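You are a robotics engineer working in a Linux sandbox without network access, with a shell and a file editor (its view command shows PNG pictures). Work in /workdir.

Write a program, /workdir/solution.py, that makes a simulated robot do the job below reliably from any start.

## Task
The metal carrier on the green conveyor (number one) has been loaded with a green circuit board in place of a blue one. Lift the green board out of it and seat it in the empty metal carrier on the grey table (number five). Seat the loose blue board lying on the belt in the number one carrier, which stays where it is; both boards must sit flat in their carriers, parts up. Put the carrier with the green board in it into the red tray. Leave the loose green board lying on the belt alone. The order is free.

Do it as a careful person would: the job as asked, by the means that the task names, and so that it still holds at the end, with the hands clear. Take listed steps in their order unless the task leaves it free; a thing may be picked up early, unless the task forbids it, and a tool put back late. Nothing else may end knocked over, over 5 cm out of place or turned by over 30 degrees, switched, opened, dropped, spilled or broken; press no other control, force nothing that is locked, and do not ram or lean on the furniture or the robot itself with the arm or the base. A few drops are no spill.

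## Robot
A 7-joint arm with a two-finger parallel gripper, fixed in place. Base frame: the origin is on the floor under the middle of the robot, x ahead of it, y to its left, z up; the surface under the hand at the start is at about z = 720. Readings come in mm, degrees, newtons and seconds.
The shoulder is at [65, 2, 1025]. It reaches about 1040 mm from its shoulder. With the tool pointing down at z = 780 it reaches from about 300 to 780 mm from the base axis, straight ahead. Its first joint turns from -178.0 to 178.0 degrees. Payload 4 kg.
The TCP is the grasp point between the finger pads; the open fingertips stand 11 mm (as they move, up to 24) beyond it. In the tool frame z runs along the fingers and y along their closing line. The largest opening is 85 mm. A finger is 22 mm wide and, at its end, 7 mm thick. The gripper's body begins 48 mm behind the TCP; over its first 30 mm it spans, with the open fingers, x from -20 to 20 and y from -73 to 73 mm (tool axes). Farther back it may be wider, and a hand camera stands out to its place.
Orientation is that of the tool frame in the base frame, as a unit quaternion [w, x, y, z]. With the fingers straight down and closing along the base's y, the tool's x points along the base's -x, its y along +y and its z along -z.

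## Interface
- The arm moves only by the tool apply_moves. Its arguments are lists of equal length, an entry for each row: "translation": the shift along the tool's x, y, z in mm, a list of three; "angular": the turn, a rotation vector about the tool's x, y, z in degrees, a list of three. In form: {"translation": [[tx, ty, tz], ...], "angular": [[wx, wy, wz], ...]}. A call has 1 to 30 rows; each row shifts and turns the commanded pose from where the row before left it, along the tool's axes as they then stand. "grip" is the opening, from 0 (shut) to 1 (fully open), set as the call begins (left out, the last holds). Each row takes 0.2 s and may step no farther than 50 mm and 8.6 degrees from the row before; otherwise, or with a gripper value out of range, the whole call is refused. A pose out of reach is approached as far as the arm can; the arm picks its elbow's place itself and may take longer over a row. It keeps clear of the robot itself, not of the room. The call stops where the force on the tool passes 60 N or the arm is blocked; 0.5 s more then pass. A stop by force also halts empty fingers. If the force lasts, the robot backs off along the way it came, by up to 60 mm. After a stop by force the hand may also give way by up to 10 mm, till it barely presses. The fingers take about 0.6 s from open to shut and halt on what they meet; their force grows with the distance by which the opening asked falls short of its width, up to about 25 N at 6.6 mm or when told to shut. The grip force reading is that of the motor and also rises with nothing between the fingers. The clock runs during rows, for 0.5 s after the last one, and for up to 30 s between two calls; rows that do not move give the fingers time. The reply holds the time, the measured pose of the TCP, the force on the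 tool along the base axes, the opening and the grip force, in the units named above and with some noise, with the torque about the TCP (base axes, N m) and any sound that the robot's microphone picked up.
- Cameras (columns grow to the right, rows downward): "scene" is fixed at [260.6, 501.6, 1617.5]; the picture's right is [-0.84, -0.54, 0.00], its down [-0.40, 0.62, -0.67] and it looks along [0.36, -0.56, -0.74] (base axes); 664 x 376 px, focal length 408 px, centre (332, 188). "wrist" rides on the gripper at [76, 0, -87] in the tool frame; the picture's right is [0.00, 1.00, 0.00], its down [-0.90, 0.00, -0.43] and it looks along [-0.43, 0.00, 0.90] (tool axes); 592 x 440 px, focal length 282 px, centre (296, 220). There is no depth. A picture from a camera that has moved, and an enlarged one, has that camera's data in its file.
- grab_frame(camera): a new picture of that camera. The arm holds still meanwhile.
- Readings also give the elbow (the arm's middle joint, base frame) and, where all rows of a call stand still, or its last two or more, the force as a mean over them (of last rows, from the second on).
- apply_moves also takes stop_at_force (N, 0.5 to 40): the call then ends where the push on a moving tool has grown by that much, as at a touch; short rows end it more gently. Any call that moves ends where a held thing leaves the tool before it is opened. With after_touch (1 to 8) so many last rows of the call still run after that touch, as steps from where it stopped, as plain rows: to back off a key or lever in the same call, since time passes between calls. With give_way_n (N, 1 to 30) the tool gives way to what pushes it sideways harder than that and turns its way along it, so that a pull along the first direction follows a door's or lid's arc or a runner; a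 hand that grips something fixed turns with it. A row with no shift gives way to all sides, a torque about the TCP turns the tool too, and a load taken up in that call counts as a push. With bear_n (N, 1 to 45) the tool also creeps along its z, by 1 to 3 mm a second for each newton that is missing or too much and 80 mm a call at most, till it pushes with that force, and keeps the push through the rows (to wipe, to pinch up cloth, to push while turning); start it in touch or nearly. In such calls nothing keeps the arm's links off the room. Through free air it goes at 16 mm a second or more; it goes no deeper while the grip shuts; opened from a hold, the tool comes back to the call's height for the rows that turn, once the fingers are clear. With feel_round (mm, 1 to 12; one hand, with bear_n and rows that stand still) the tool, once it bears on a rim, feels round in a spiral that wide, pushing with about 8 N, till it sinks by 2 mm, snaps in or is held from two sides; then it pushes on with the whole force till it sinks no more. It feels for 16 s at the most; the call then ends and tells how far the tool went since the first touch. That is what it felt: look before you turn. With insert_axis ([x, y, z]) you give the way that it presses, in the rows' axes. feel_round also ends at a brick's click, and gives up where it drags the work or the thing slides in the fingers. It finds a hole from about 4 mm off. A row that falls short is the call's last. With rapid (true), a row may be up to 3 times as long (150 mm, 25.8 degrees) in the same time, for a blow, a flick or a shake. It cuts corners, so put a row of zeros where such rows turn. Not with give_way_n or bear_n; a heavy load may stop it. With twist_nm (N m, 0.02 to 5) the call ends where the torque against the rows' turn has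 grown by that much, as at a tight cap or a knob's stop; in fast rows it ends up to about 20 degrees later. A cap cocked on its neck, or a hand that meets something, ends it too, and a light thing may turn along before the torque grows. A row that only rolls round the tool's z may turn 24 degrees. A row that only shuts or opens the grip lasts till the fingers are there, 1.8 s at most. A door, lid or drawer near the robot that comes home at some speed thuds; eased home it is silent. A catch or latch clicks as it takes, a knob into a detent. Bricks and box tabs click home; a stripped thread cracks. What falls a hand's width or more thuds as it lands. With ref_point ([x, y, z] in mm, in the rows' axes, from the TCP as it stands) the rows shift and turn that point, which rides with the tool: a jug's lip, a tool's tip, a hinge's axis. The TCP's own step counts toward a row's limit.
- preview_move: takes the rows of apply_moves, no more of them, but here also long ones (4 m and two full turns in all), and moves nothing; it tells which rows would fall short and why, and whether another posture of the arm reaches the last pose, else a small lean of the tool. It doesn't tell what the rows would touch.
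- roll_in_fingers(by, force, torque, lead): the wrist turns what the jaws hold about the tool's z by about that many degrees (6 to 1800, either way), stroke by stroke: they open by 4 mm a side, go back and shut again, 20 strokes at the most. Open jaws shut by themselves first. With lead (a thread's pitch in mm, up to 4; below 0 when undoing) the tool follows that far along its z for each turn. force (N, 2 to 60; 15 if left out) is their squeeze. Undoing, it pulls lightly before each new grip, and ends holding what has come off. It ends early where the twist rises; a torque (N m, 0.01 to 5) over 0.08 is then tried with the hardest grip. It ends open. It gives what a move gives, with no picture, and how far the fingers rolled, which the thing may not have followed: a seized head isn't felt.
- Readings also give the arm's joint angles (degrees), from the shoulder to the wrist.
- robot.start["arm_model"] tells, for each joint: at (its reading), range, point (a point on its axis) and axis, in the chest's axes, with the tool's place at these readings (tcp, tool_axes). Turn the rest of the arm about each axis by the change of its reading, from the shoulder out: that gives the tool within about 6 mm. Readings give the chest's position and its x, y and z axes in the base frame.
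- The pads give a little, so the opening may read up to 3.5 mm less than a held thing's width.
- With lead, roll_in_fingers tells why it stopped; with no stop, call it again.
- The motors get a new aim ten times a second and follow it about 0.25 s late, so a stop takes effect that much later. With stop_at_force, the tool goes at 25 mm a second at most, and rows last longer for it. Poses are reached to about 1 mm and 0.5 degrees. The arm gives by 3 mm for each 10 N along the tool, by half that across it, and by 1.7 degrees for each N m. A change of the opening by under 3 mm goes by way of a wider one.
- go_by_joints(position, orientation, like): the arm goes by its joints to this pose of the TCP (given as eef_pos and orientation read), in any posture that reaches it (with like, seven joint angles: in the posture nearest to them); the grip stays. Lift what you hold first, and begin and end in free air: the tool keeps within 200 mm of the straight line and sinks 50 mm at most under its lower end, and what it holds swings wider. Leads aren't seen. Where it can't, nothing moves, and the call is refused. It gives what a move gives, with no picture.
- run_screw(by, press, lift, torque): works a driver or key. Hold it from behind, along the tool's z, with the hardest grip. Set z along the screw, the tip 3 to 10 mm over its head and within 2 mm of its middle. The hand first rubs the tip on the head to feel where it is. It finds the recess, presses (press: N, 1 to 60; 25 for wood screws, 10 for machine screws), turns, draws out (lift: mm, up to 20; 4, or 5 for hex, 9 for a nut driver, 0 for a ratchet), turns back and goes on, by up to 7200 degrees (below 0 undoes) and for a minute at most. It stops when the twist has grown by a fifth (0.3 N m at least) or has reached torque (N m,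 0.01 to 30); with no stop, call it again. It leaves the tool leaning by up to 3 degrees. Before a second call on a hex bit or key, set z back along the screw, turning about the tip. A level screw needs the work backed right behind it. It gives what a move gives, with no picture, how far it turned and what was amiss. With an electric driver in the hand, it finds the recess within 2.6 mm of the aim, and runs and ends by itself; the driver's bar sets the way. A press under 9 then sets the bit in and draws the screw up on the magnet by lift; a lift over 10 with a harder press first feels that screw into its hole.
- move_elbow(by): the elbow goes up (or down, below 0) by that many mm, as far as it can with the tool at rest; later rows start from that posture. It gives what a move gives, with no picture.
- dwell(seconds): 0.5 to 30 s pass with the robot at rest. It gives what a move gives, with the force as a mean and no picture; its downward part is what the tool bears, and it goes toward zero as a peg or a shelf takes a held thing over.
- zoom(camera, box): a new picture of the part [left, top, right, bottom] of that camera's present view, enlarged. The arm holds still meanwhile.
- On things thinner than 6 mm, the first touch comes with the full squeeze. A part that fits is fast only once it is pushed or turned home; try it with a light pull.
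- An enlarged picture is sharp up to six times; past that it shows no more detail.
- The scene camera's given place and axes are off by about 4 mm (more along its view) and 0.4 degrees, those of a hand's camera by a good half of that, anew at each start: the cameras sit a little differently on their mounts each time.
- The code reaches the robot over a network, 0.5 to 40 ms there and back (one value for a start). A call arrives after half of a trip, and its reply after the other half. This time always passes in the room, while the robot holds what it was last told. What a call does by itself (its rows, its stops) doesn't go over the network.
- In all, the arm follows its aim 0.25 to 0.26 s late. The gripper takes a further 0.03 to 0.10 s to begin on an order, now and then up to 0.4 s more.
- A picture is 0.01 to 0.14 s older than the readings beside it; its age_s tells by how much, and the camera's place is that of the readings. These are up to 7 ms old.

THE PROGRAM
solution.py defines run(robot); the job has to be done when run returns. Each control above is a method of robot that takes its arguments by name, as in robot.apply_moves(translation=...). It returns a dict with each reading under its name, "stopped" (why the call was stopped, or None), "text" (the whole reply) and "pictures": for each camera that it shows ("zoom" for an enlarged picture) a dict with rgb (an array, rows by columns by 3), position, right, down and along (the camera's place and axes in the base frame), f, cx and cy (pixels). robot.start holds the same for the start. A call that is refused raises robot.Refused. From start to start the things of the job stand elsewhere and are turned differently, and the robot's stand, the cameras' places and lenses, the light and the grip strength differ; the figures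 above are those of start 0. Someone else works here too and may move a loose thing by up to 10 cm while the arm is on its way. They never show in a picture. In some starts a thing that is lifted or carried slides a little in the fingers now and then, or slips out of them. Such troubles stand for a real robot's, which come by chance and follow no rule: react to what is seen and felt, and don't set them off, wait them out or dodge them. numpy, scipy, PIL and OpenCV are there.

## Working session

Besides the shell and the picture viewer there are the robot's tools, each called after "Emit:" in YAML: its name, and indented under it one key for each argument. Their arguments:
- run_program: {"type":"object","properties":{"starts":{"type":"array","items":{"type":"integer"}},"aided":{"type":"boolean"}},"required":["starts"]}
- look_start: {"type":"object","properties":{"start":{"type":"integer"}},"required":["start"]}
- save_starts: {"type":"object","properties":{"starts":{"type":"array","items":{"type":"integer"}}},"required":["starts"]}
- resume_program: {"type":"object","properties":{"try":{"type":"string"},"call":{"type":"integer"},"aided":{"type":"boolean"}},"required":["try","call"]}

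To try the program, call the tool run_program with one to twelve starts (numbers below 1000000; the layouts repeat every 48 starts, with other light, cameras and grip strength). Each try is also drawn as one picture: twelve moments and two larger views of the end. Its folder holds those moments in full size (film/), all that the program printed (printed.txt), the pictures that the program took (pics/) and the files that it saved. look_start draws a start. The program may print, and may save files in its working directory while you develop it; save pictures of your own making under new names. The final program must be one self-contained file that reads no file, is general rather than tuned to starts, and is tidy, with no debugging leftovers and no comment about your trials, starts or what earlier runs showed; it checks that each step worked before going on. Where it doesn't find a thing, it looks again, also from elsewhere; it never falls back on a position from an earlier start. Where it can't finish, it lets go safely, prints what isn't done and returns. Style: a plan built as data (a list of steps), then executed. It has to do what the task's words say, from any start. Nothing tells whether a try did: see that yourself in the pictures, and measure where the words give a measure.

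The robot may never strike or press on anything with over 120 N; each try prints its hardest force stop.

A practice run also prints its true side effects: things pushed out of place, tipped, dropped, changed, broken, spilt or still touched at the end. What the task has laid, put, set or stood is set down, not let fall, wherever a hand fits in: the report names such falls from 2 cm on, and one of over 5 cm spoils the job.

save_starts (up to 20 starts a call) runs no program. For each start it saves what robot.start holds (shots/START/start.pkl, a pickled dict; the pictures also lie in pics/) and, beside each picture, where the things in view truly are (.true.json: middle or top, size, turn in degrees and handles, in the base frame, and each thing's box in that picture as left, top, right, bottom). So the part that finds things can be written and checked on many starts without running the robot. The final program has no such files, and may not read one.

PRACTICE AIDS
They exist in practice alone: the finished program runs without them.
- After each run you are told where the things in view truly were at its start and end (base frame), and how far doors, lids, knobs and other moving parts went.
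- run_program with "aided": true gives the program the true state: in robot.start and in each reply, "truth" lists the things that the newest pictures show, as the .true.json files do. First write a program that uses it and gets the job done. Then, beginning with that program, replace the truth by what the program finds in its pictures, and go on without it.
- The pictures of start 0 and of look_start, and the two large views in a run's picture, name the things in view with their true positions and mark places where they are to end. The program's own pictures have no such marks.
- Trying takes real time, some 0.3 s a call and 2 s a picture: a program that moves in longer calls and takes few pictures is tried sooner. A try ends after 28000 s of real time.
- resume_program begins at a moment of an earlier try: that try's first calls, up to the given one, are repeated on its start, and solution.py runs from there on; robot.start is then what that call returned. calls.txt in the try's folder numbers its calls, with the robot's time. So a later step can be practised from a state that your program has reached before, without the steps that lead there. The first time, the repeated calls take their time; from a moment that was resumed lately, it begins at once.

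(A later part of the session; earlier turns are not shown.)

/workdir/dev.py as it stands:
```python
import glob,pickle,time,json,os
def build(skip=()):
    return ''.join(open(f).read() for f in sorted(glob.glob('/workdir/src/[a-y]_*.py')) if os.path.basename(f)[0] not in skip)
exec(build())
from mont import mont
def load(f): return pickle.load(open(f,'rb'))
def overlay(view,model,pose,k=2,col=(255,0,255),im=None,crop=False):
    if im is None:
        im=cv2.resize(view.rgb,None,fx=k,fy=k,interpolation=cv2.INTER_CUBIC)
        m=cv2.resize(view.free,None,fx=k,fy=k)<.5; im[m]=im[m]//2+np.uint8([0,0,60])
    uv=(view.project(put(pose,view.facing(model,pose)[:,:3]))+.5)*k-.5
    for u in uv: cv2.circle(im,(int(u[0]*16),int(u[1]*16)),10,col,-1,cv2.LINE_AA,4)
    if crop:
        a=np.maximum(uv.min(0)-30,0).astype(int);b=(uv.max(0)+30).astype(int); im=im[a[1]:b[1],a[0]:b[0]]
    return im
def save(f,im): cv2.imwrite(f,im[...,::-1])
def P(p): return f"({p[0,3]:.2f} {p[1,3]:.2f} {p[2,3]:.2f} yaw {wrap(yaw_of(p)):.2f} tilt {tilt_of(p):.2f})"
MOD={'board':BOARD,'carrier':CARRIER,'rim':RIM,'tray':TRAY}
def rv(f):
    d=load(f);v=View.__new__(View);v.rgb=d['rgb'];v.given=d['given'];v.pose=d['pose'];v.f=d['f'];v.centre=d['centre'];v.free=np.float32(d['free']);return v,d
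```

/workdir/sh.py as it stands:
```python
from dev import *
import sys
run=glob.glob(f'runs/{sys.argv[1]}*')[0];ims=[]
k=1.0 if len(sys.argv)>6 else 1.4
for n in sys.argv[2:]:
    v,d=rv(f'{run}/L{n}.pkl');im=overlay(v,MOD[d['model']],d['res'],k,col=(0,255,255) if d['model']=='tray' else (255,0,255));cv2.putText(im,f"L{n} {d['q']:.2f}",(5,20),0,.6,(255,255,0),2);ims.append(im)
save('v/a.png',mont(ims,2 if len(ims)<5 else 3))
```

```bash
cd /workdir && cat src/i_plan.py src/z_dev.py build.py lg.sh
```

```text
class Job(Handler):
    """The steps of the job, each with the test of whether it is done."""

    def find_cell(self):
        for _ in range(4):
            line = find_yellow_line(self.view)
            cell = None if line is None else find_cell(self.view, line)
            if cell is not None:
                self.layout.cell, self.cramped = cell, True
                return
            step = 40 * UP if line is None else 150 * line[:3, 1]
            self.run_through(leg(self.arm.aim, shift(*step) @ self.arm.aim, 35))
            self.look()
        raise Lost('the emergency stop beside the yellow line is nowhere to be seen')

    def knows_cell(self):
        return self.layout.cell is not None

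    def ease_arm(self):
        """Come into an easy posture, high over the table."""
        if self.arm.tool[2, 3] < 1070:
            self.arm.follow(leg(self.arm.aim, raised(self.arm.aim, 1070 - self.arm.aim[2, 3]), 20))
        along = np.clip(put(inv(self.layout.cell), SHOULDER)[1], -400, -200)
        self.arm.swing_to(self.layout.cell @ shift(-130, along, 1070) @ aimed(0, EYE_TILT if self.held else 5))
        self.run_through([])
        self.cramped = False

    def is_at_ease(self):
        return not self.cramped

    def survey(self):
        missing = (self.search([name for name in ('five', 'tray') if name not in self.poses], TABLE)
                   + self.search([name for name in ('green', 'blue') if name not in self.poses], BELT, ['spare']))
        if missing:
            raise Again('not seen: ' + ', '.join(THINGS[name].label for name in missing))
        self.note('one', self.poses['green'] @ shift(z=-SEAT))

    def knows_parts(self):
        return 'one' in self.poses

    def calibrate(self):
        """Find how the camera sits on its mount, from three views of the green board."""
        sights, corners = [], underside(BOARD)
        for swing in 40, 0, -40:
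            heading = angle_of(self.poses['green'][:3, 3] - SHOULDER) + swing
            self.go(self.vantage('green', aimed(heading, EYE_TILT + 5)))
            self.look(BOARD, self.poses['green'])
            pose = self.recognise('green', self.poses['green'])
            if pose is None:
                self.find('green')
                raise Again('the green board has moved')
            sights.append((self.view.given, inv(self.view.pose) @ pose))
        rest = flat(*pose[:2, 3], BELT + SEAT, yaw_of(pose))

        def errors(values):
            seen = [put(camera @ nudge(values[:6]) @ board, corners) for camera, board in sights]
            return np.r_[np.ravel(seen - put(rest @ nudge(values[6:]), corners)), values[:6] / (5, 5, 0.7, 5, 0.7, 0.7)]

        solved = least_squares(errors, np.zeros(9))
        if np.abs(solved.fun[:-6]).max() > 1.5:
            raise Again('the views of the green board disagree')
        self.mount, self.calibrated = nudge(solved.x[:6]), True
        self.note('green', rest @ nudge(solved.x[6:]))
        self.note('one', self.poses['green'] @ shift(z=-SEAT))

    def is_calibrated(self):
        return self.calibrated

    def recover(self):
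        name = self.astray.pop()
        if name not in self.loaded or not self.check_seat(name) and len(self.layout.stack(name)) == 1:
            self.find(name)

    def misses_nothing(self):
        return not self.astray

    def lay_ready(self, name):
        """Set a thing down nearby, where the next step has room."""
        grips = ANY_BOARD_GRIP if THINGS[name].model is BOARD else BY_WALLS + BY_ONE_WALL
        if not self.take(name, grips, Layout.handy_spots, self.layout.handiness(name) / 5):
            raise Lost(f'no better place for {THINGS[name].label} can be reached')
        self.set_down(self.aim(Layout.handy_spots))
        self.find(name)

    def lies_ready(self, name):
        if name in DUE and len(self.layout.stack(name)) > 1 or name in map(DUE.get, self.loaded):
            return True
        if self.held == name:
            return abs(self.grip.width - BY_ROWS[0].width) < 5
        return self.layout.handiness(name) > HANDY

    def seat(self, carrier):
        board = DUE[carrier]
        if set(self.layout.stack(carrier)) - {carrier, board}:
            raise Lost(f'{THINGS[carrier].label} is not empty')
        if not self.take(board, BY_ROWS, Layout.seats):
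            self.find(board)
            raise Again(f'no way to take {THINGS[board].label}')
        self.revisit(carrier, self.aim(Layout.seats) @ self.grip.tool)
        self.insert(carrier)
        if not self.check_seat(carrier):
            raise Again(f'{THINGS[board].label} does not lie flat in {THINGS[carrier].label}')

    def is_seated(self, carrier):
        return carrier in self.loaded and (carrier == 'five' or self.layout.lies_flat(carrier, self.poses[carrier]))

    def stow(self, carrier):
        if not self.take(carrier, BY_WALLS, Layout.tray_places):
            if self.take(DUE[carrier], BY_ROWS, Layout.free_spots):
                self.park()
            raise Again(f'no way to take {THINGS[carrier].label}')
        self.go(raised(self.aim(Layout.tray_places) @ self.grip.tool, 70))
        if not self.confirm('tray', self.poses['tray'], TRAY.sure):
            self.find('tray', self.arm.tool)
        self.set_down(self.aim(Layout.tray_places))
        self.check_seat(carrier)

    def is_stowed(self, carrier):
        pose = self.poses[carrier]
        return self.held != carrier and self.layout.in_tray(pose) and self.layout.lies_flat(carrier, pose)

    def inspect(self):
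        self.arm.grip(WIDEST)
        self.find('tray')
        for carrier in DUE:
            self.check_seat(carrier)
        self.inspected = True

    def is_inspected(self):
        return self.inspected

    def withdraw(self):
        if self.held:
            self.park()
        if self.knows_cell():
            self.run_through(leg(self.arm.aim, raised(self.arm.aim, 60), 10))


# ---------------------------------------------------------------- the plan

Step = namedtuple('Step', 'name act done things tries needs optional', defaults=((), False))
PARTS_FOUND, GREEN_SEATED = 'find the parts', 'seat the green board in carrier five'
STOWED, BLUE_SEATED = 'put carrier five into the red tray', 'seat the blue board in carrier one'
PLAN = [
    Step('find the cell', Job.find_cell, Job.knows_cell, [], 2),
    Step('ease the arm', Job.ease_arm, Job.is_at_ease, [], 5, ['find the cell'], optional=True),
    Step(PARTS_FOUND, Job.survey, Job.knows_parts, [], 2, ['find the cell']),
    Step('calibrate the hand camera', Job.calibrate, Job.is_calibrated, [], 3, [PARTS_FOUND], optional=True),
    Step('find what has slipped', Job.recover, Job.misses_nothing, [], 12, [PARTS_FOUND], optional=True),
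    Step('make room round carrier five', Job.lay_ready, Job.lies_ready, ['five'], 6, [PARTS_FOUND], optional=True),
    Step('lay the green board ready', Job.lay_ready, Job.lies_ready, ['green'], 6, [PARTS_FOUND], optional=True),
    Step(GREEN_SEATED, Job.seat, Job.is_seated, ['five'], 12, [PARTS_FOUND]),
    Step(STOWED, Job.stow, Job.is_stowed, ['five'], 10, [GREEN_SEATED]),
    Step('lay the blue board ready', Job.lay_ready, Job.lies_ready, ['blue'], 8, [PARTS_FOUND], optional=True),
    Step(BLUE_SEATED, Job.seat, Job.is_seated, ['one'], 12, [PARTS_FOUND]),
    Step('inspect the work', Job.inspect, Job.is_inspected, [], 4, [STOWED, BLUE_SEATED]),
]


def next_step(job, tries):
    """The first step that is not done, has what it needs and has tries left; and the steps done before it."""
    done = set()
    for step in PLAN:
        if done.issuperset(step.needs):
            if step.done(job, *step.things):
                done.add(step.name)
            elif tries[step.name] > 0:
                return step, done
    return None, done


def run(robot):
    job, tries = Job(robot), {step.name: step.tries for step in PLAN}
    while True:
        step, done = next_step(job, tries)
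        if step is None:
            break
        tries[step.name] -= 1
        print(step.name)
        try:
            step.act(job, *step.things)
        except (Again, robot.Refused) as trouble:
            print(f'  did not work: {trouble}')
        except Lost as trouble:
            print(f'  given up: {trouble}')
            tries[step.name] = 0
    try:
        job.withdraw()
    except (Again, Lost, robot.Refused) as trouble:
        print(f'could not clear the hand: {trouble}')
    for step in PLAN:
        if step.name not in done and not step.optional:
            print(f'NOT DONE: {step.name}')


# ======== DEV LOGGING ========
import pickle as _pk, time as _tm
def _P(p): return f"({p[0,3]:.1f} {p[1,3]:.1f} {p[2,3]:.1f} y{wrap(yaw_of(p)):.1f} t{tilt_of(p):.1f})"
_n=[0]
import builtins as _b
_log=None
def print(*a):
    _b.print(*a,file=_log)
    if str(a[0]).startswith(('  did','  giv','NOT','could')): _b.print(*a)
class _Proxy:
    def __init__(s,r): s._r=r; s.start=r.start; s.Refused=r.Refused; s.k=0
    def __getattr__(s,name):
        f=getattr(s._r,name)
        def g(**kw):
            s.k+=1
            r=f(**kw)
            if name in('apply_moves','go_by_joints'):
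                ex={k:v for k,v in kw.items() if k in('grip','stop_at_force')}
                snd=[l for l in r['text'].split('\n') if l.split(':')[0] not in('clock','eef_pos','orientation','contact_force','torque','grip_width','grip_force','joint angles','elbow','chest position','chest axes',"joints allow a turn about the tool's z of") and 'mean' not in l and not l.startswith('stopped')]
                print(f"    #{s.k} t{r['clock']:.0f} n{len(kw.get('translation',[]))} {ex or ''} {r['eef_pos']} F{r['contact_force']} g{r['grip_width']} q{[round(a) for a in r['joint angles']]} {(r['stopped'] or '')[:60]} {' '.join(snd)[:150]}")
            return r
        return g
_locate=locate
def locate(view,model,guess,*a,**k):
    q,p=_locate(view,model,guess,*a,**k);_n[0]+=1
    nm={BOARD.size:'board',CARRIER.size:'carrier' if len(model.edges)>len(RIM_EDGES) else 'rim',TRAY.size:'tray'}[model.size]
    print(f"    L{_n[0]} {nm} q{q:.2f} {_P(p)} from {_P(guess)} s{view.scale(p):.1f}")
    _pk.dump(dict(rgb=view.rgb,given=view.given,pose=view.pose,f=view.f,centre=view.centre,free=view.free>0,model=nm,guess=guess,res=p,q=q,a=a,k=k),open(f'L{_n[0]}.pkl','wb'))
    return q,p
_fit=fit
def fit(view,model,pose,*a,**k):
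    q,p=_fit(view,model,pose,*a,**k)
    if model is RIM:
        _n[0]+=1;print(f"    L{_n[0]} rim q{q:.2f} {_P(p)} from {_P(pose)} s{view.scale(p):.1f}")
        _pk.dump(dict(rgb=view.rgb,given=view.given,pose=view.pose,f=view.f,centre=view.centre,free=view.free>0,model='rim',guess=pose,res=p,q=q,a=a,k=k),open(f'L{_n[0]}.pkl','wb'))
    return q,p
_lbp=locate_by_print
def locate_by_print(view,*a):
    q,p=_lbp(view,*a);print(f"    PRINT q{q:.2f} {_P(p) if q else ''}");return q,p
_sweep=sweep
def sweep(view,model,guess,reach,swing,grain,allowed=None):
    r=_sweep(view,model,guess,reach,swing,grain,allowed)
    if allowed: print('    sweep',model.size[0],guess[2,3].round(),[f"{s:.2f}{_P(p)}" for s,p in r])
    return r
_pick=Job.pick
def _pk2(s,name,grip):
    print(f"    PICK {name} w{grip.width} m{grip.merit:.2f} at {_P(s.poses[name])} tips {put(grip.tool,tip_points(grip.width))[:,2].min():.1f} tool {_P(s.poses[name]@grip.tool)}");return _pick(s,name,grip)
Job.pick=_pk2
_cal=Job.calibrate
def _c2(s):
    _cal(s);print('    MOUNT',s.mount[:3,3].round(2),twist(s.mount).round(2))
Job.calibrate=_c2
_rl=Job.regard_load
def _r2(s,*x):
    a=s.grip.tool;r=_rl(s,*x);d=a@inv(s.grip.tool);print('    INHAND',r,d[:3,3].round(2),twist(d).round(2));return r
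Job.regard_load=_r2
_run=run
def run(robot):
    global _log
    _log=open('log.txt','w',buffering=1);t=_tm.process_time();_run(_Proxy(robot));print('cpu',round(_tm.process_time()-t))
import glob,sys
fs=sorted(glob.glob('/workdir/src/*.py'))
if 'final' in sys.argv: fs=[f for f in fs if 'z_dev' not in f]
open('/workdir/solution.py','w').write(''.join(open(f).read() for f in fs))
#!/bin/bash
# condensed log
f=$(ls -d runs/$1* | head -1)/log.txt
sed -e "s/{'stop_at_force': \([0-9]*\)}/s\1/; s/{'grip': \([0-9.]\{1,4\}\)[0-9]*}/G\1/; s/stopped in row \([0-9]*\): the force on the tool changed.*/TOUCH\1/; s/, /,/g; s/^ *//" $f | sed -n "${2:-1},${3:-9999}p"
```

Emit:
run_program:
  starts: [10,14,36,11]

```text
start 10: the program ran to its end; ended at 211 s after 113 calls; force stops 0; side effects: none; picture: runs/014_start10/film.png
truly, at the start (base frame, mm): circuit board middle [853.0, -105.0, 878.0], turned -90.0 degrees; seat of the number five carrier top [552.0, -164.0, 743.0], turned -179.0 degrees; circuit board middle [853.0, 103.0, 857.0], turned -82.0 degrees; seat of the number one carrier top [853.0, -105.0, 873.0], turned -90.0 degrees; number five board carrier middle [552.0, -164.0, 733.0], turned -179.0 degrees; reject tray top [522.0, -358.0, 723.0], turned 80.0 degrees; black stop button middle [500.0, 230.0, 779.0], slid to -0.0 (shut 0.0, open 5.0); green start button middle [500.0, 290.0, 779.0], slid to -0.0 (shut 0.0, open 5.0); red emergency stop middle [595.0, 235.0, 799.0], slid to 0.0 (shut 0.0, open 8.0); station selector middle [500.0, 355.0, 784.0], turned to 60.0 degrees (shut 0.0, open 120.0); left cylinder cable middle [682.0, 209.0, 851.0]; left switch lead middle [674.0, 167.0, 853.0]; speed dial middle [500.0, 425.0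, 784.0], turned to 60.0 degrees (shut 0.0, open 120.0); left near clamp jaw middle [739.0, 185.0, 870.0], slid to 0.3 (shut 0.0, open 60.0); left fibre loop middle [689.0, 111.0, 830.0]; left amplifier lead middle [686.0, 343.0, 814.0]
truly, at the end (base frame, mm): circuit board middle [522.0, -358.0, 752.0], turned -100.0 degrees; seat of the number five carrier top [522.0, -358.0, 747.0], turned -100.0 degrees; circuit board middle [851.0, -103.0, 878.0], turned -90.0 degrees; seat of the number one carrier top [851.0, -102.0, 873.0], turned -90.0 degrees; number five board carrier middle [522.0, -358.0, 737.0], turned -100.0 degrees; reject tray top [522.0, -358.0, 723.0], turned 80.0 degrees; number one board carrier middle [851.0, -102.0, 863.0], turned -90.0 degrees; left far clamp jaw middle [938.0, 28.0, 870.0], slid to 0.0 (shut 0.0, open 55.0); right amplifier lead middle [686.0, -157.0, 814.0]; left second amplifier lead middle [691.0, 33.0, 846.0]; right near clamp jaw middle [739.0, -315.0, 870.0], slid to 0.3 (shut 0.0, open 60.0); right cylinder cable middle [682.0, -291.0, 851.0]; right switch lead middle [674.0, -333.0, 853.0]; left near clamp jaw middle [739.0, 185.0, 870.0], slid to 0.3 (shut 0.0, open 60.0); left switch lead middle [674.0, 167.0, 853.0]; circuit board middle [832.0, -432.0, 857.0], turned -82.0 degrees
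truly, parts that move: black stop button slides from 0 (shut) to 5 (open) mm: -0 at the start, -0 to -0 on the way, -0 at the end; green start button slides from 0 (shut) to 5 (open) mm: -0 at the start, -0 to -0 on the way, -0 at the end; red emergency stop slides from 0 (shut) to 8 (open) mm: 0 at the start, 0 to 0 on the way, 0 at the end; station selector turns from 0 (shut) to 120 (open) degrees: 60 at the start, 60 to 60 on the way, 60 at the end; speed dial turns from 0 (shut) to 120 (open) degrees: 60 at the start, 60 to 60 on the way, 60 at the end; left near clamp jaw slides from 0 (shut) to 60 (open) mm: 0.3 at the start, 0.3 to 0.3 on the way, 0.3 at the end; right near clamp jaw slides from 0 (shut) to 60 (open) mm: 0.3 at the start, 0.3 to 0.3 on the way, 0.3 at the end; left far clamp jaw slides from 0 (shut) to 55 (open) mm: 0 at the start, 0 to 0 on the way, 0 at the end

start 14: the program ran to its end; ended at 189 s after 95 calls; force stops 0; side effects: none; picture: runs/014_start14/film.png
truly, at the start (base frame, mm): circuit board middle [853.0, -169.0, 878.0], turned -90.0 degrees; seat of the number five carrier top [488.0, -101.0, 743.0], turned 8.0 degrees; circuit board middle [826.0, 124.0, 857.0], turned -73.0 degrees; seat of the number one carrier top [853.0, -169.0, 873.0], turned -90.0 degrees; number five board carrier middle [488.0, -101.0, 733.0], turned 8.0 degrees; reject tray top [501.0, -459.0, 723.0], turned 58.0 degrees; black stop button middle [500.0, 130.0, 779.0], slid to -0.0 (shut 0.0, open 5.0)
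truly, at the end (base frame, mm): circuit board middle [502.0, -460.0, 752.0], turned -42.0 degrees; seat of the number five carrier top [502.0, -461.0, 747.0], turned 138.0 degrees; circuit board middle [853.0, -170.0, 878.0], turned -90.0 degrees; seat of the number one carrier top [853.0, -170.0, 873.0], turned -90.0 degrees; number five board carrier middle [502.0, -461.0, 737.0], turned 138.0 degrees; reject tray top [501.0, -459.0, 723.0], turned 58.0 degrees; number one board carrier middle [853.0, -170.0, 863.0], turned -90.0 degrees; left far clamp jaw middle [938.0, -72.0, 870.0], slid to 0.0 (shut 0.0, open 55.0); left second amplifier lead middle [691.0, -67.0, 846.0]; right amplifier lead middle [686.0, -257.0, 814.0]; right near clamp jaw middle [739.0, -415.0, 870.0], slid to 0.3 (shut 0.0, open 60.0); right cylinder cable middle [682.0, -391.0, 851.0]; right switch lead middle [674.0, -433.0, 853.0]; circuit board middle [832.0, -496.0, 857.0], turned -82.0 degrees; red emergency stop middle [595.0, 135.0, 799.0], slid to 0.0 (shut 0.0, open 8.0)
truly, parts that move: black stop button slides from 0 (shut) to 5 (open) mm: -0 at the start, -0 to -0 on the way, -0 at the end; red emergency stop slides from 0 (shut) to 8 (open) mm: 0 at the start, 0 to 0 on the way, 0 at the end; left near clamp jaw slides from 0 (shut) to 60 (open) mm: 0.3 at the start, 0.3 to 0.3 on the way, 0.3 at the end; green start button slides from 0 (shut) to 5 (open) mm: -0 at the start, -0 to -0 on the way, -0 at the end; station selector turns from 0 (shut) to 120 (open) degrees: 60 at the start, 60 to 60 on the way, 60 at the end; right near clamp jaw slides from 0 (shut) to 60 (open) mm: 0.3 at the start, 0.3 to 0.3 on the way, 0.3 at the end; left far clamp jaw slides from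 0 (shut) to 55 (open) mm: 0 at the start, 0 to 0 on the way, 0 at the end; right far clamp jaw slides from 0 (shut) to 55 (open) mm: 0 at the start, 0 to 0 on the way, 0 at the end

start 36: the program ran to its end; ended at 234 s after 135 calls; force stops 0; side effects: none; picture: runs/014_start36/film.png
truly, at the start (base frame, mm): circuit board middle [853.0, -35.0, 878.0], turned -90.0 degrees; seat of the number five carrier top [498.0, 62.0, 743.0], turned 40.0 degrees; circuit board middle [863.0, 245.0, 857.0], turned -152.0 degrees; seat of the number one carrier top [853.0, -35.0, 873.0], turned -90.0 degrees; number five board carrier middle [498.0, 62.0, 733.0], turned 40.0 degrees; reject tray top [511.0, -195.0, 723.0], turned -180.0 degrees; right switch lead middle [674.0, -183.0, 853.0]; right cylinder cable middle [682.0, -141.0, 851.0]; right fibre loop middle [690.0, -240.0, 829.0]; reject tray middle [511.0, -195.0, 737.0], turned -180.0 degrees; right near clamp jaw middle [739.0, -165.0, 870.0], slid to 0.3 (shut 0.0, open 60.0)
truly, at the end (base frame, mm): circuit board middle [510.0, -195.0, 752.0], turned -80.0 degrees; seat of the number five carrier top [510.0, -195.0, 747.0], turned 101.0 degrees; circuit board middle [852.0, -30.0, 878.0], turned -90.0 degrees; seat of the number one carrier top [851.0, -31.0, 873.0], turned -90.0 degrees; number five board carrier middle [510.0, -195.0, 737.0], turned 101.0 degrees; reject tray top [511.0, -195.0, 723.0], turned -180.0 degrees; number one board carrier middle [851.0, -31.0, 863.0], turned -90.0 degrees; right cylinder cable middle [682.0, -141.0, 851.0]; right amplifier lead middle [686.0, -7.0, 814.0]; right switch lead middle [674.0, -183.0, 853.0]; left far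 clamp jaw middle [939.0, 178.0, 870.0], slid to 0.0 (shut 0.0, open 55.0); right far clamp jaw middle [938.0, -322.0, 870.0], slid to 0.0 (shut 0.0, open 55.0); circuit board middle [832.0, -362.0, 857.0], turned -82.0 degrees; left fibre loop middle [689.0, 261.0, 830.0]; left near clamp jaw middle [739.0, 335.0, 870.0], slid to 0.3 (shut 0.0, open 60.0); left switch lead middle [674.0, 317.0, 853.0]
truly, parts that move: right near clamp jaw slides from 0 (shut) to 60 (open) mm: 0.3 at the start, 0.3 to 0.3 on the way, 0.3 at the end; left far clamp jaw slides from 0 (shut) to 55 (open) mm: 0 at the start, 0 to 0 on the way, 0 at the end; right far clamp jaw slides from 0 (shut) to 55 (open) mm: 0 at the start, 0 to 0 on the way, 0 at the end; left near clamp jaw slides from 0 (shut) to 60 (open) mm: 0.3 at the start, 0.3 to 0.3 on the way, 0.3 at the end; red emergency stop slides from 0 (shut) to 8 (open) mm: 0 at the start, 0 to 0 on the way, 0 at the end
  did not work: the green board slipped out of the fingers

start 11: the program ran to its end; ended at 181 s after 94 calls; force stops 0; side effects: none; picture: runs/014_start11/film.png
truly, at the start (base frame, mm): circuit board middle [612.0, -665.0, 878.0], turned -135.0 degrees; seat of the number five carrier top [537.0, -185.0, 743.0], turned 149.0 degrees; circuit board middle [735.0, -460.0, 857.0], turned 40.0 degrees; seat of the number one carrier top [612.0, -665.0, 873.0], turned -135.0 degrees; number five board carrier middle [537.0, -185.0, 733.0], turned 149.0 degrees; reject tray top [392.0, -383.0, 723.0], turned 60.0 degrees; black stop button middle [658.0, -120.0, 779.0], slid to -0.0 (shut 0.0, open 5.0); left switch lead middle [736.0, -288.0, 853.0]; red emergency stop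 middle [728.0, -184.0, 799.0], slid to 0.0 (shut 0.0, open 8.0)
truly, at the end (base frame, mm): circuit board middle [392.0, -383.0, 752.0], turned 140.0 degrees; seat of the number five carrier top [392.0, -382.0, 747.0], turned -40.0 degrees; circuit board middle [612.0, -661.0, 878.0], turned 45.0 degrees; seat of the number one carrier top [613.0, -661.0, 873.0], turned -135.0 degrees; number five board carrier middle [392.0, -382.0, 737.0], turned -40.0 degrees; reject tray top [392.0, -383.0, 723.0], turned 60.0 degrees; number one board carrier middle [613.0, -661.0, 863.0], turned -135.0 degrees; right near clamp jaw middle [442.0, -674.0, 870.0], slid to 0.3 (shut 0.0, open 60.0); right cylinder cable middle [418.0, -617.0, 851.0]; right amplifier lead middle [515.0, -525.0, 814.0]; left far clamp jaw middle [825.0, -573.0, 870.0], slid to 0.0 (shut 0.0, open 55.0); right far clamp jaw middle [471.0, -927.0, 870.0], slid to 0.0 (shut 0.0, open 55.0); circuit board middle [366.0, -881.0, 857.0], turned -127.0 degrees; left near clamp jaw middle [795.0, -321.0, 870.0], slid to 0.3 (shut 0.0, open 60.0); left switch lead middle [736.0, -288.0, 853.0]; reject tray middle [392.0, -383.0, 737.0], turned 60.0 degrees
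truly, parts that move: black stop button slides from 0 (shut) to 5 (open) mm: -0 at the start, -0 to -0 on the way, -0 at the end; red emergency stop slides from 0 (shut) to 8 (open) mm: 0 at the start, 0 to 0 on the way, 0 at the end; right near clamp jaw slides from 0 (shut) to 60 (open) mm: 0.3 at the start, 0.3 to 0.3 on the way, 0.3 at the end; left far clamp jaw slides from 0 (shut) to 55 (open) mm: 0 at the start, 0 to 0 on the way, 0 at the end; right far clamp jaw slides from 0 (shut) to 55 (open) mm: 0 at the start, 0 to 0 on the way, 0 at the end; left near clamp jaw slides from 0 (shut) to 60 (open) mm: 0.3 at the start, 0.3 to 0.3 on the way, 0.3 at the end; green start button slides from 0 (shut) to 5 (open) mm: -0 at the start, -0 to -0 on the way, -0 at the end; station selector turns from 0 (shut) to 120 (open) degrees: 60 at the start, 60 to 60 on the way, 60 at the end
  did not work: the blue board has moved
```

```bash
cd /workdir && ./lg.sh 014_start36 | grep -v '^sweep' | cut -c1-170
```

```text
find the cell
#1 t2 n7  [412.5,-57.5,1141.8] F[-0.3,0.4,-1.2] g85.1 q[6,6,18,83,-2,91,-168]  
ease the arm
#3 t12 n0  [466.3,-1.6,1070.1] F[-0.3,0.0,-0.4] g85.1 q[42,12,53,93,-11,75,12]  
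find the parts
#4 t14 n6  [482.7,-16.5,1016.8] F[-0.6,0.1,-0.6] g85.1 q[38,18,54,98,-17,68,20]  
L1 carrier q0.77 (497.4 62.4 719.7 y39.5 t0.4) from (498.0 61.6 720.0 y38.1 t0.0) s2.7
L2 tray q0.76 (508.4 -195.3 720.0 y-0.1 t0.0) from (507.1 -194.3 720.0 y0.0 t0.0) s2.0
#8 t19 n16  [754.3,-67.1,1049.6] F[-0.6,-1.1,-0.1] g85.1 q[14,41,45,60,-39,65,26]  
L3 board q0.84 (852.2 -35.1 873.0 y-90.3 t0.2) from (852.2 -34.0 873.0 y-90.0 t0.0) s3.3
L4 board q0.76 (863.4 245.0 852.1 y-152.3 t0.1) from (863.5 246.0 851.0 y-152.7 t0.0) s3.2
L5 board q0.14 (840.7 -23.8 849.0 y-90.6 t4.1) from (838.5 -24.0 851.0 y-90.0 t0.0) s3.2
L6 board q0.17 (853.0 22.7 856.0 y-90.2 t4.6) from (854.8 23.5 851.0 y-90.0 t0.0) s3.3
calibrate the hand camera
#14 t40 n11  [822.4,-58.8,956.7] F[-0.1,0.0,0.3] g85.1 q[-6,56,25,43,-48,70,67]  
L7 board q0.88 (852.3 -35.0 872.7 y-90.2 t0.2) from (852.2 -35.1 873.0 y-90.3 t0.0) s2.8
#16 t42 n12  [815.5,-34.2,956.6] F[0.2,-0.1,-0.4] g85.1 q[16,50,42,64,-45,49,26]  
L8 board q0.87 (852.2 -34.8 872.7 y-90.2 t0.2) from (852.2 -35.1 873.0 y-90.3 t0.0) s3.2
#18 t46 n12  [826.4,-9.9,956.9] F[0.2,0.6,0.2] g85.1 q[26,63,64,44,-38,67,-33]  
L9 board q0.87 (852.5 -34.7 872.7 y-90.2 t0.2) from (852.2 -35.1 873.0 y-90.3 t0.0) s2.9
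seat the green board in carrier five
PICK green w54 m1.00 at (852.5 -35.0 873.0 y-90.2 t0.0) tips 3.0 tool (850.8 -35.5 899.3 y179.8 t25.0)
#20 t47 n3 G1.0 [826.5,-9.8,957.1] F[0.0,0.4,0.4] g85.1 q[26,63,64,44,-38,67,-33]  
#21 t50 n12  [821.9,-34.5,960.3] F[1.1,-1.1,0.4] g85.1 q[13,54,45,51,-44,62,23]  
L10 board q0.89 (852.3 -35.2 873.1 y-90.2 t0.1) from (852.5 -35.0 873.0 y-90.2 t0.0) s3.2
#23 t52 n3 G0.8 [821.9,-34.5,960.3] F[-0.4,-0.5,1.2] g68.1 q[13,54,45,51,-44,62,23]  
#24 t53 n5  [851.0,-34.3,935.6] F[-0.1,-0.6,-0.8] g68.1 q[10,59,44,43,-45,63,20]  
#25 t55 n7 s5 [850.1,-36.7,913.6] F[0.3,-0.2,0.4] g68.1 q[10,60,43,46,-45,60,22]  
#26 t57 n5 s5 [849.8,-36.2,899.7] F[0.2,0.1,-0.2] g68.1 q[11,60,42,47,-45,58,22]  
#27 t57 n1 s5 [850.6,-35.8,899.9] F[-0.2,-0.5,-0.4] g68.1 q[11,61,42,47,-45,58,22]  
#28 t59 n3 G0.0 [850.5,-35.9,899.8] F[0.0,0.2,0.2] g53.4 q[11,61,42,47,-45,58,22]  
#29 t61 n7  [850.9,-36.9,910.2] F[-0.9,-0.3,-0.1] g53.4 q[10,60,42,46,-45,60,22]  
#30 t68 n30  [483.0,179.0,798.2] F[-0.3,-0.3,-0.4] g0.0 q[81,62,71,109,-48,44,-43] stopped in row 30: the held thing left the tool; the command 
#31 t70 n8  [483.2,179.5,828.8] F[0.3,-0.2,0.6] g0.0 q[82,59,74,108,-45,47,-44]  
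#32 t72 n3 G1.0 [483.3,179.4,828.7] F[0.2,0.2,0.8] g84.8 q[82,59,74,108,-45,47,-44]  
did not work: the green board slipped out of the fingers
find what has slipped
#33 t73 n5  [464.8,198.4,806.1] F[-0.3,0.3,0.0] g84.8 q[85,61,72,109,-47,46,-47]  
L11 board q0.26 (474.7 171.2 723.4 y-134.5 t2.6) from (484.8 178.0 721.0 y-140.2 t0.0) s3.3
PRINT q0.80 (473.9 168.4 733.6 y-131.0 t16.5)
seat the green board in carrier five
PICK green w54 m1.00 at (473.9 168.4 733.6 y-131.0 t16.5) tips 1.5 tool (466.9 173.7 756.9 y139.0 t41.5)
#35 t75 n3 G1.0 [464.9,198.5,806.2] F[-0.5,0.7,-0.4] g84.8 q[85,61,72,109,-47,46,-47]  
#36 t77 n7  [434.6,205.7,811.1] F[-0.1,0.4,0.4] g84.8 q[101,71,76,116,-44,37,-51]  
L12 board q0.79 (473.6 168.1 733.4 y-131.0 t16.4) from (473.9 168.4 733.6 y-131.0 t16.5) s3.2
#38 t78 n3 G0.8 [434.6,205.9,810.3] F[0.6,-0.2,0.5] g67.9 q[101,71,76,116,-44,37,-51]  
#39 t80 n6  [463.9,174.5,791.1] F[-0.2,-0.4,1.0] g67.9 q[94,70,71,118,-49,28,-45]  
#40 t82 n7 s5 [462.9,175.1,770.9] F[-0.1,-0.3,-0.3] g67.9 q[93,71,68,118,-50,26,-46]  
#41 t84 n5 s5 [465.4,174.3,756.0] F[0.2,0.3,-0.3] g67.9 q[92,72,66,118,-52,25,-46]  
#42 t84 n1 s5 [466.6,173.9,756.0] F[-0.1,-0.2,0.0] g67.9 q[92,72,66,118,-52,25,-46]  
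#43 t85 n1 s5 [466.7,174.0,756.2] F[-0.1,0.6,0.0] g67.9 q[92,72,66,118,-52,25,-46]  
#44 t87 n3 G0.0 [466.1,174.4,756.4] F[0.6,-0.5,1.1] g53.7 q[92,72,66,117,-51,26,-46]  
#45 t89 n7  [467.7,174.0,766.3] F[-0.1,-0.6,0.6] g53.7 q[92,72,68,118,-50,26,-46]  
#46 t91 n8  [483.1,180.9,799.8] F[-0.9,0.5,0.2] g53.7 q[80,61,70,108,-47,45,-44]  
L13 carrier q0.83 (497.3 62.2 720.3 y39.4 t0.1) from (497.5 62.3 720.0 y39.5 t0.0) s2.8
#48 t93 n9  [495.6,64.7,792.6] F[-0.1,0.3,-1.6] g53.7 q[66,54,64,119,-53,30,-24]  
L14 board q0.84 (497.3 63.4 767.9 y-140.5 t0.3) from (497.6 62.5 767.8 y-140.6 t0.0) s3.2
INHAND True [-0.37 -0.89  0.13] [-0.37 -0.56  0.08]
#50 t95 n6 s5 [495.0,63.0,774.1] F[0.4,-0.5,-0.2] g53.7 q[63,55,60,120,-56,26,-22]  
L15 board q0.79 (496.6 61.6 749.4 y-140.6 t0.0) from (496.9 61.9 749.4 y-140.5 t0.0) s3.5
INHAND True [ 0.38  0.08 -0.04] [-0.01  0.03 -0.1 ]
L16 rim q0.76 (498.0 62.0 720.0 y39.4 t0.0) from (497.3 62.1 720.0 y39.4 t0.0) s2.9
#52 t96 n1 s5 [496.3,62.7,773.0] F[1.0,0.5,0.2] g53.7 q[64,55,60,120,-56,25,-22]  
#53 t97 n1 s5 [497.0,63.2,772.7] F[0.6,-0.3,0.4] g53.7 q[64,56,60,120,-56,26,-22]  
#54 t100 n16 s3 [496.8,63.5,768.1] F[-0.5,-0.5,0.3] g53.7 q[63,56,59,120,-57,25,-22] TOUCH13
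#55 t101 n3 G0.79 [496.8,63.5,768.1] F[1.0,0.4,0.0] g68.4 q[63,56,59,120,-57,25,-22]  
#56 t104 n10  [496.8,62.2,803.1] F[-0.6,-0.6,0.0] g68.4 q[66,53,65,119,-51,30,-24]  
#57 t106 n5  [478.7,84.5,829.4] F[-0.1,-0.1,-0.6] g68.4 q[74,52,71,119,-46,35,-30]  
L17 board q0.86 (492.5 59.5 743.0 y-140.9 t0.0) from (498.6 61.9 743.4 y-140.5 t0.0) s3.2
L18 rim q0.83 (491.2 59.6 720.0 y-140.9 t0.0) from (492.5 59.5 720.0 y-140.9 t0.0) s2.9
put carrier five into the red tray
PICK five w68 m0.92 at (492.5 59.5 720.0 y-140.9 t0.0) tips 6.0 tool (490.2 62.2 745.0 y129.1 t12.0)
#59 t107 n3 G1.0 [478.7,84.5,829.3] F[-0.2,0.0,0.6] g85.2 q[74,52,71,119,-46,35,-30]  
#60 t109 n6  [485.1,67.8,836.3] F[0.1,-0.6,-0.4] g85.2 q[58,45,65,114,-45,46,-22]  
L19 board q0.86 (492.5 59.3 743.1 y-140.9 t0.1) from (492.5 59.5 743.0 y-140.9 t0.0) s3.3
#62 t110 n3 G0.96 [485.0,67.8,836.2] F[0.1,-0.8,-0.3] g82.5 q[58,45,65,114,-45,46,-22]  
#63 t112 n6  [491.4,63.1,781.4] F[-0.1,-0.5,0.5] g82.5 q[53,50,58,115,-53,39,-16]  
#64 t114 n7 s5 [490.2,62.3,758.6] F[-1.0,-0.4,-0.3] g82.5 q[51,52,54,116,-57,35,-13]  
#65 t116 n5 s5 [489.8,62.3,745.0] F[-0.1,-0.2,-0.1] g82.5 q[50,53,52,116,-60,33,-12]  
#66 t117 n3 G0.0 [489.9,62.7,745.2] F[-0.6,0.4,0.7] g68.1 q[50,53,52,116,-60,33,-12]  
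#67 t119 n7  [489.4,62.6,755.9] F[0.1,0.3,-1.1] g68.1 q[51,52,53,116,-58,34,-13]  
#68 t123 n17  [504.6,-196.7,819.6] F[0.8,-0.5,-2.4] g68.1 q[-18,35,15,108,-32,33,66]  
L20 tray q0.89 (510.0 -194.9 720.0 y-0.0 t0.0) from (508.4 -195.3 720.0 y-0.1 t0.0) s1.8
#70 t125 n5  [506.1,-195.3,792.6] F[0.3,0.6,-2.1] g68.1 q[-20,38,12,108,-34,29,68]  
L21 board q0.23 (514.7 -185.7 789.4 y-80.3 t3.2) from (510.3 -194.7 790.4 y-80.2 t0.1) s3.3
PRINT q0.79 (509.8 -194.0 777.9 y-80.8 t1.3)
INHAND True [ -0.9  -0.8 -12.5] [-1.23  0.29 -0.62]
#72 t126 n3 s5 [506.5,-196.0,801.1] F[-0.3,0.4,-1.0] g68.1 q[-21,37,12,109,-34,29,69]  
#73 t129 n10 s5 [506.8,-195.8,772.8] F[-0.3,0.0,-1.5] g68.1 q[-23,40,8,110,-36,24,72]  
#74 t132 n20 s3 [505.5,-196.1,762.4] F[0.0,-0.5,0.8] g68.1 q[-25,42,7,110,-37,22,73] TOUCH12
#75 t133 n3 G0.89 [505.6,-196.4,762.4] F[0.1,-0.8,0.5] g76.3 q[-25,42,7,110,-37,22,73]  
#76 t136 n10  [506.7,-196.9,796.2] F[-0.1,0.0,-0.3] g76.3 q[-22,38,10,109,-34,27,70]  
#77 t138 n6  [479.8,-200.7,831.8] F[0.0,-0.2,0.7] g76.3 q[-47,32,-12,120,-48,16,92]  
L22 board q0.85 (509.7 -194.4 747.1 y-79.7 t0.1) from (509.5 -194.8 747.0 y-80.1 t0.0) s3.2
L23 rim q0.83 (509.2 -195.2 724.0 y-79.5 t0.0) from (509.7 -194.4 724.0 y-79.7 t0.0) s2.9
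lay the blue board ready
PICK blue w70 m0.40 at (863.7 246.0 851.0 y-152.3 t0.0) tips 2.0 tool (837.1 229.7 872.7 y-152.3 t40.0)
#79 t141 n3 G1.0 [479.7,-200.7,831.6] F[0.4,0.3,-0.3] g85.3 q[-48,32,-13,120,-48,16,93]  
#80 t148 n30  [820.3,222.8,935.5] F[0.3,0.3,0.3] g85.3 q[15,48,4,67,-28,29,35]  
#81 t149 n2  [820.3,221.0,929.6] F[-0.5,-0.4,-0.5] g85.3 q[14,48,4,67,-28,28,35]  
L24 board q0.86 (862.4 244.8 851.4 y-152.2 t0.1) from (863.7 246.0 851.0 y-152.3 t0.0) s4.2
#83 t150 n3 G0.98 [820.3,221.2,929.9] F[0.2,-0.3,-0.1] g85.3 q[14,48,4,67,-28,28,35]  
#84 t152 n5  [836.8,228.3,910.5] F[-0.2,-0.6,0.1] g85.3 q[15,52,6,64,-30,28,36]  
#85 t154 n8 s5 [836.3,228.4,886.9] F[0.2,0.1,-0.2] g85.3 q[14,54,4,65,-30,25,38]  
#86 t156 n5 s5 [835.4,229.3,874.0] F[-1.2,-0.2,0.2] g85.3 q[14,54,3,66,-30,24,38]  
#87 t156 n1 s5 [836.0,228.5,872.6] F[0.5,-1.1,-0.8] g85.3 q[14,55,3,66,-30,24,38]  
#88 t158 n3 G0.0 [835.7,229.0,873.0] F[0.1,0.8,-0.4] g70.2 q[14,55,2,66,-30,24,39]  
#89 t160 n7  [836.3,227.9,882.9] F[-0.2,-0.2,-0.3] g70.2 q[14,54,3,65,-30,25,38]  
#90 t164 n11  [838.1,204.5,918.9] F[-0.4,-0.7,-0.4] g70.2 q[-1,63,-12,40,-26,57,68]  
L25 board q0.81 (852.0 232.9 895.4 y-120.6 t3.7) from (852.5 232.1 897.0 y-120.2 t0.3) s4.0
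INHAND True [-0.4  -0.8  -1.57] [-0.06 -3.78 -0.31]
#92 t165 n2 s5 [837.0,203.4,911.9] F[-0.2,-0.5,0.6] g70.2 q[-4,63,-16,44,-29,53,73]  
#93 t168 n10 s5 [837.6,203.6,882.6] F[-0.2,-0.2,-0.3] g70.2 q[-4,65,-17,46,-29,50,75]  
#94 t171 n19 s3 [836.9,203.7,872.7] F[-0.4,0.3,0.9] g70.2 q[-4,65,-17,46,-29,49,76] TOUCH14
#95 t173 n3 G0.92 [836.9,203.7,872.7] F[0.3,-1.1,0.3] g78.9 q[-4,65,-17,47,-29,49,76]  
#96 t175 n10  [837.6,203.4,907.5] F[0.6,-0.7,0.2] g78.9 q[-4,63,-16,44,-28,53,73]  
#97 t177 n7  [809.5,201.9,938.8] F[0.0,0.3,0.2] g78.9 q[6,63,-4,28,-17,74,55]  
L26 board q0.88 (851.5 233.4 851.3 y-120.0 t0.1) from (851.4 233.4 851.0 y-120.3 t0.0) s4.3
seat the blue board in carrier one
PICK blue w54 m0.85 at (851.6 233.4 851.0 y-120.0 t0.0) tips 1.5 tool (844.6 236.9 875.3 y150.0 t40.0)
#99 t179 n3 G1.0 [809.5,201.9,938.7] F[-0.2,-0.8,0.3] g85.3 q[6,63,-4,28,-17,74,55]  
#100 t184 n23  [808.4,257.9,927.1] F[-0.9,-0.1,0.0] g85.3 q[46,66,49,41,-12,59,-56]  
L27 board q0.85 (851.2 233.9 851.3 y-120.0 t0.1) from (851.6 233.4 851.0 y-120.0 t0.0) s3.3
#102 t186 n3 G0.8 [808.4,257.9,927.1] F[0.3,0.7,0.5] g68.3 q[46,66,49,41,-12,59,-56]  
#103 t187 n5  [843.4,238.0,912.3] F[0.4,-0.9,-0.5] g68.3 q[40,70,48,32,-13,61,-55]  
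#104 t189 n7 s5 [846.0,237.3,888.8] F[0.4,0.9,-0.4] g68.3 q[40,71,48,34,-13,59,-56]  
#105 t190 n1 s5 [844.9,237.0,889.0] F[-0.7,-0.3,-0.1] g68.3 q[40,71,48,34,-13,59,-56]  
#106 t192 n5 s5 [844.6,236.3,875.0] F[-0.3,0.0,-0.1] g68.3 q[40,72,48,34,-12,58,-56]  
#107 t192 n1 s5 [844.7,236.2,875.7] F[0.5,-0.3,-0.4] g68.3 q[40,72,48,34,-12,58,-56]  
#108 t193 n1 s5 [843.5,237.0,875.4] F[0.7,-0.1,-0.3] g68.3 q[40,72,48,35,-12,58,-56]  
#109 t194 n1 s5 [843.4,236.9,875.6] F[0.0,-0.1,-1.0] g68.3 q[41,72,48,36,-12,56,-56]  
#110 t194 n1 s5 [844.2,237.4,875.5] F[0.5,0.3,0.1] g68.3 q[40,72,48,36,-12,57,-57]  
#111 t196 n3 G0.0 [844.1,237.8,875.7] F[-0.2,0.2,2.2] g53.7 q[40,72,48,35,-12,57,-56]  
#112 t198 n7  [845.0,238.6,884.6] F[-0.1,0.9,-0.5] g53.7 q[40,71,48,34,-12,58,-56]  
#113 t201 n12  [810.2,65.9,916.1] F[0.6,-0.3,0.5] g53.7 q[13,44,12,80,-12,16,2]  
L28 carrier q0.84 (852.4 -35.0 850.2 y-90.1 t0.2) from (852.5 -35.0 850.0 y-90.2 t0.0) s3.0
#115 t203 n8  [845.0,-33.7,922.8] F[-0.8,0.8,-0.2] g53.7 q[-2,48,3,71,-12,22,12]  
L29 board q0.82 (853.2 -32.9 898.7 y-90.0 t0.4) from (853.1 -33.5 898.1 y-90.1 t0.1) s3.1
INHAND True [-0.66  0.06  0.59] [0.09 0.29 0.08]
#117 t205 n7 s5 [844.2,-35.4,901.7] F[-0.1,-0.5,-0.9] g53.7 q[-2,49,3,72,-12,19,12]  
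#118 t206 n1 s5 [844.2,-35.3,901.9] F[-0.1,0.3,-0.6] g53.7 q[-2,49,3,72,-12,19,12]  
#119 t207 n1 s5 [844.1,-36.7,903.0] F[-0.1,0.0,0.0] g53.7 q[-2,49,3,72,-12,19,13]  
L30 board q0.83 (852.1 -36.1 878.8 y-90.1 t0.0) from (852.3 -36.1 878.9 y-90.2 t0.1) s3.4
INHAND True [-0.01 -0.21 -0.1 ] [-0.02  0.07  0.12]
L31 rim q0.96 (852.2 -34.9 850.0 y-90.2 t0.0) from (852.5 -35.3 850.0 y-90.2 t0.0) s2.8
#121 t208 n1 s5 [844.2,-36.4,901.9] F[0.5,-1.4,-0.2] g53.7 q[-2,49,3,72,-12,19,12]  
#122 t208 n1 s5 [844.2,-34.9,902.6] F[-1.0,0.1,0.1] g53.7 q[-2,49,3,72,-12,19,12]  
#123 t212 n16 s3 [844.7,-35.8,897.6] F[0.9,-0.6,0.6] g53.7 q[-2,49,3,72,-12,19,12] TOUCH14
#124 t213 n3 G0.79 [843.6,-35.8,898.1] F[0.1,0.5,-0.7] g68.5 q[-2,49,3,73,-12,19,12]  
#125 t216 n10  [845.0,-35.9,933.6] F[0.3,0.0,0.9] g68.5 q[-2,47,4,70,-11,24,12]  
#126 t218 n7  [820.7,-34.7,960.1] F[-0.2,-0.5,0.5] g68.5 q[0,49,8,51,-9,54,7]  
L32 board q0.85 (851.3 -30.3 873.4 y-89.8 t0.1) from (852.7 -35.2 873.4 y-90.1 t0.0) s3.2
L33 rim q0.75 (851.1 -30.7 850.0 y-90.1 t0.0) from (851.3 -30.3 850.0 y-89.7 t0.0) s2.9
inspect the work
#128 t219 n3 G1.0 [821.2,-34.0,960.0] F[-0.3,0.0,-0.8] g85.2 q[0,50,8,51,-9,54,7]  
#129 t224 n22  [481.0,-180.5,865.9] F[0.0,-0.2,0.4] g85.2 q[-20,22,4,126,-15,6,15]  
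L34 tray q0.95 (510.0 -194.8 720.0 y-0.1 t0.0) from (509.9 -194.9 720.0 y-0.1 t0.0) s1.7
#131 t226 n5  [485.1,-181.4,833.7] F[1.5,-1.3,0.5] g85.2 q[-23,28,0,127,-16,0,15]  
L35 board q0.85 (509.7 -194.3 747.2 y-79.7 t0.1) from (509.7 -194.4 747.0 y-79.7 t0.0) s2.8
L36 rim q0.93 (509.2 -195.1 724.0 y-79.5 t0.0) from (509.7 -194.3 724.0 y-79.7 t0.0) s2.5
#133 t231 n23  [820.9,-28.2,958.8] F[-0.1,0.5,0.6] g85.2 q[2,50,10,51,-10,54,4]  
L37 board q0.86 (851.0 -30.5 873.1 y-89.8 t0.1) from (851.3 -30.3 873.0 y-89.7 t0.0) s3.2
L38 rim q0.86 (850.9 -30.9 850.0 y-90.1 t0.0) from (851.0 -30.5 850.0 y-89.8 t0.0) s2.8
#135 t234 n10  [820.6,-30.6,1020.3] F[0.3,0.1,0.7] g85.2 q[1,48,10,42,-9,64,4]  
cpu 30
```

View /workdir/runs/014_start36/film.png

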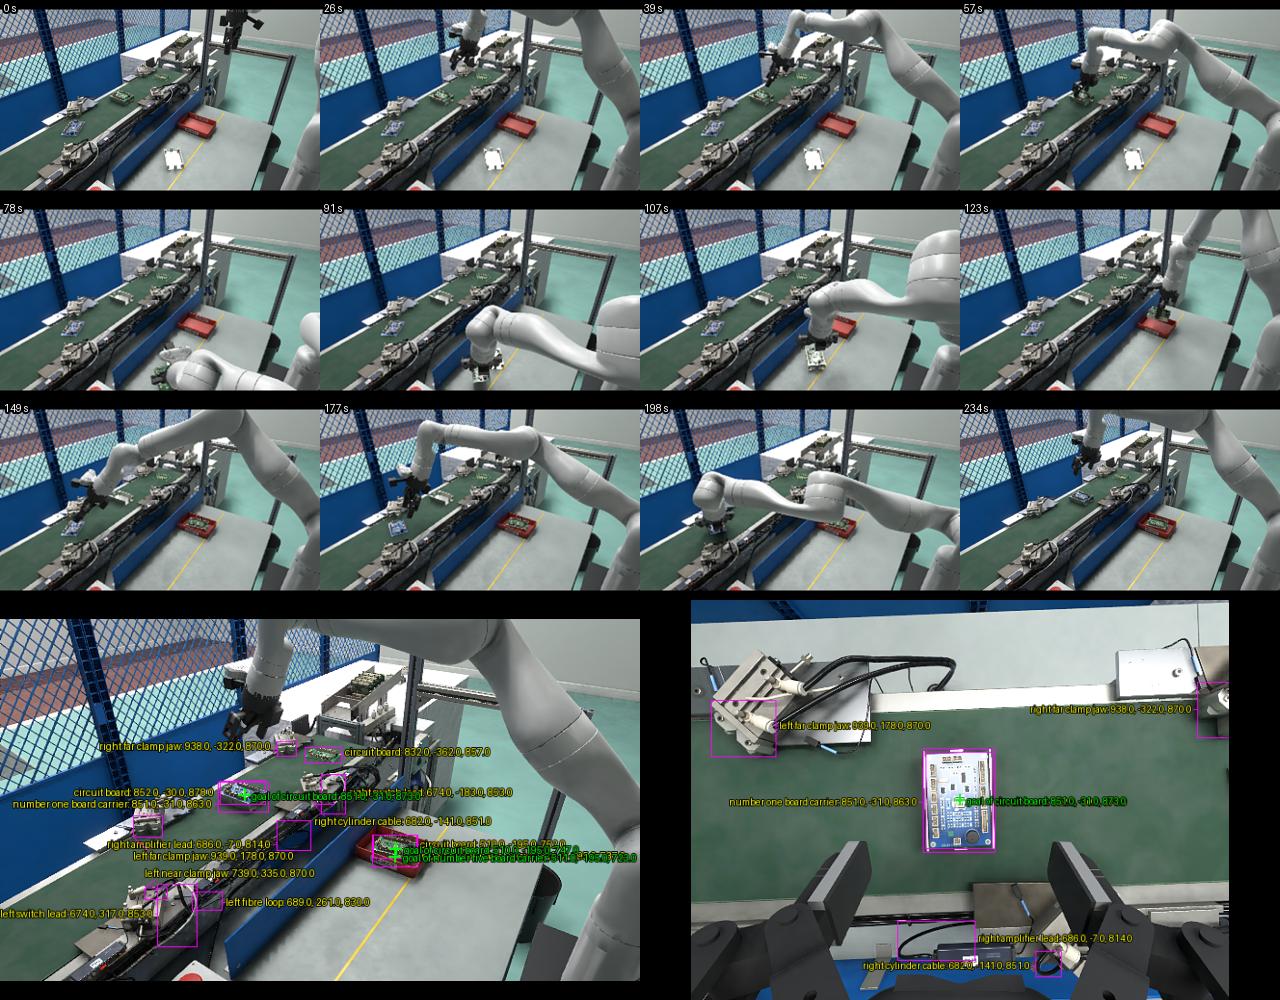

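```bash
cd /workdir && python3 sh.py 014_start36 11 12 17 21
```

```text
(no output)
```

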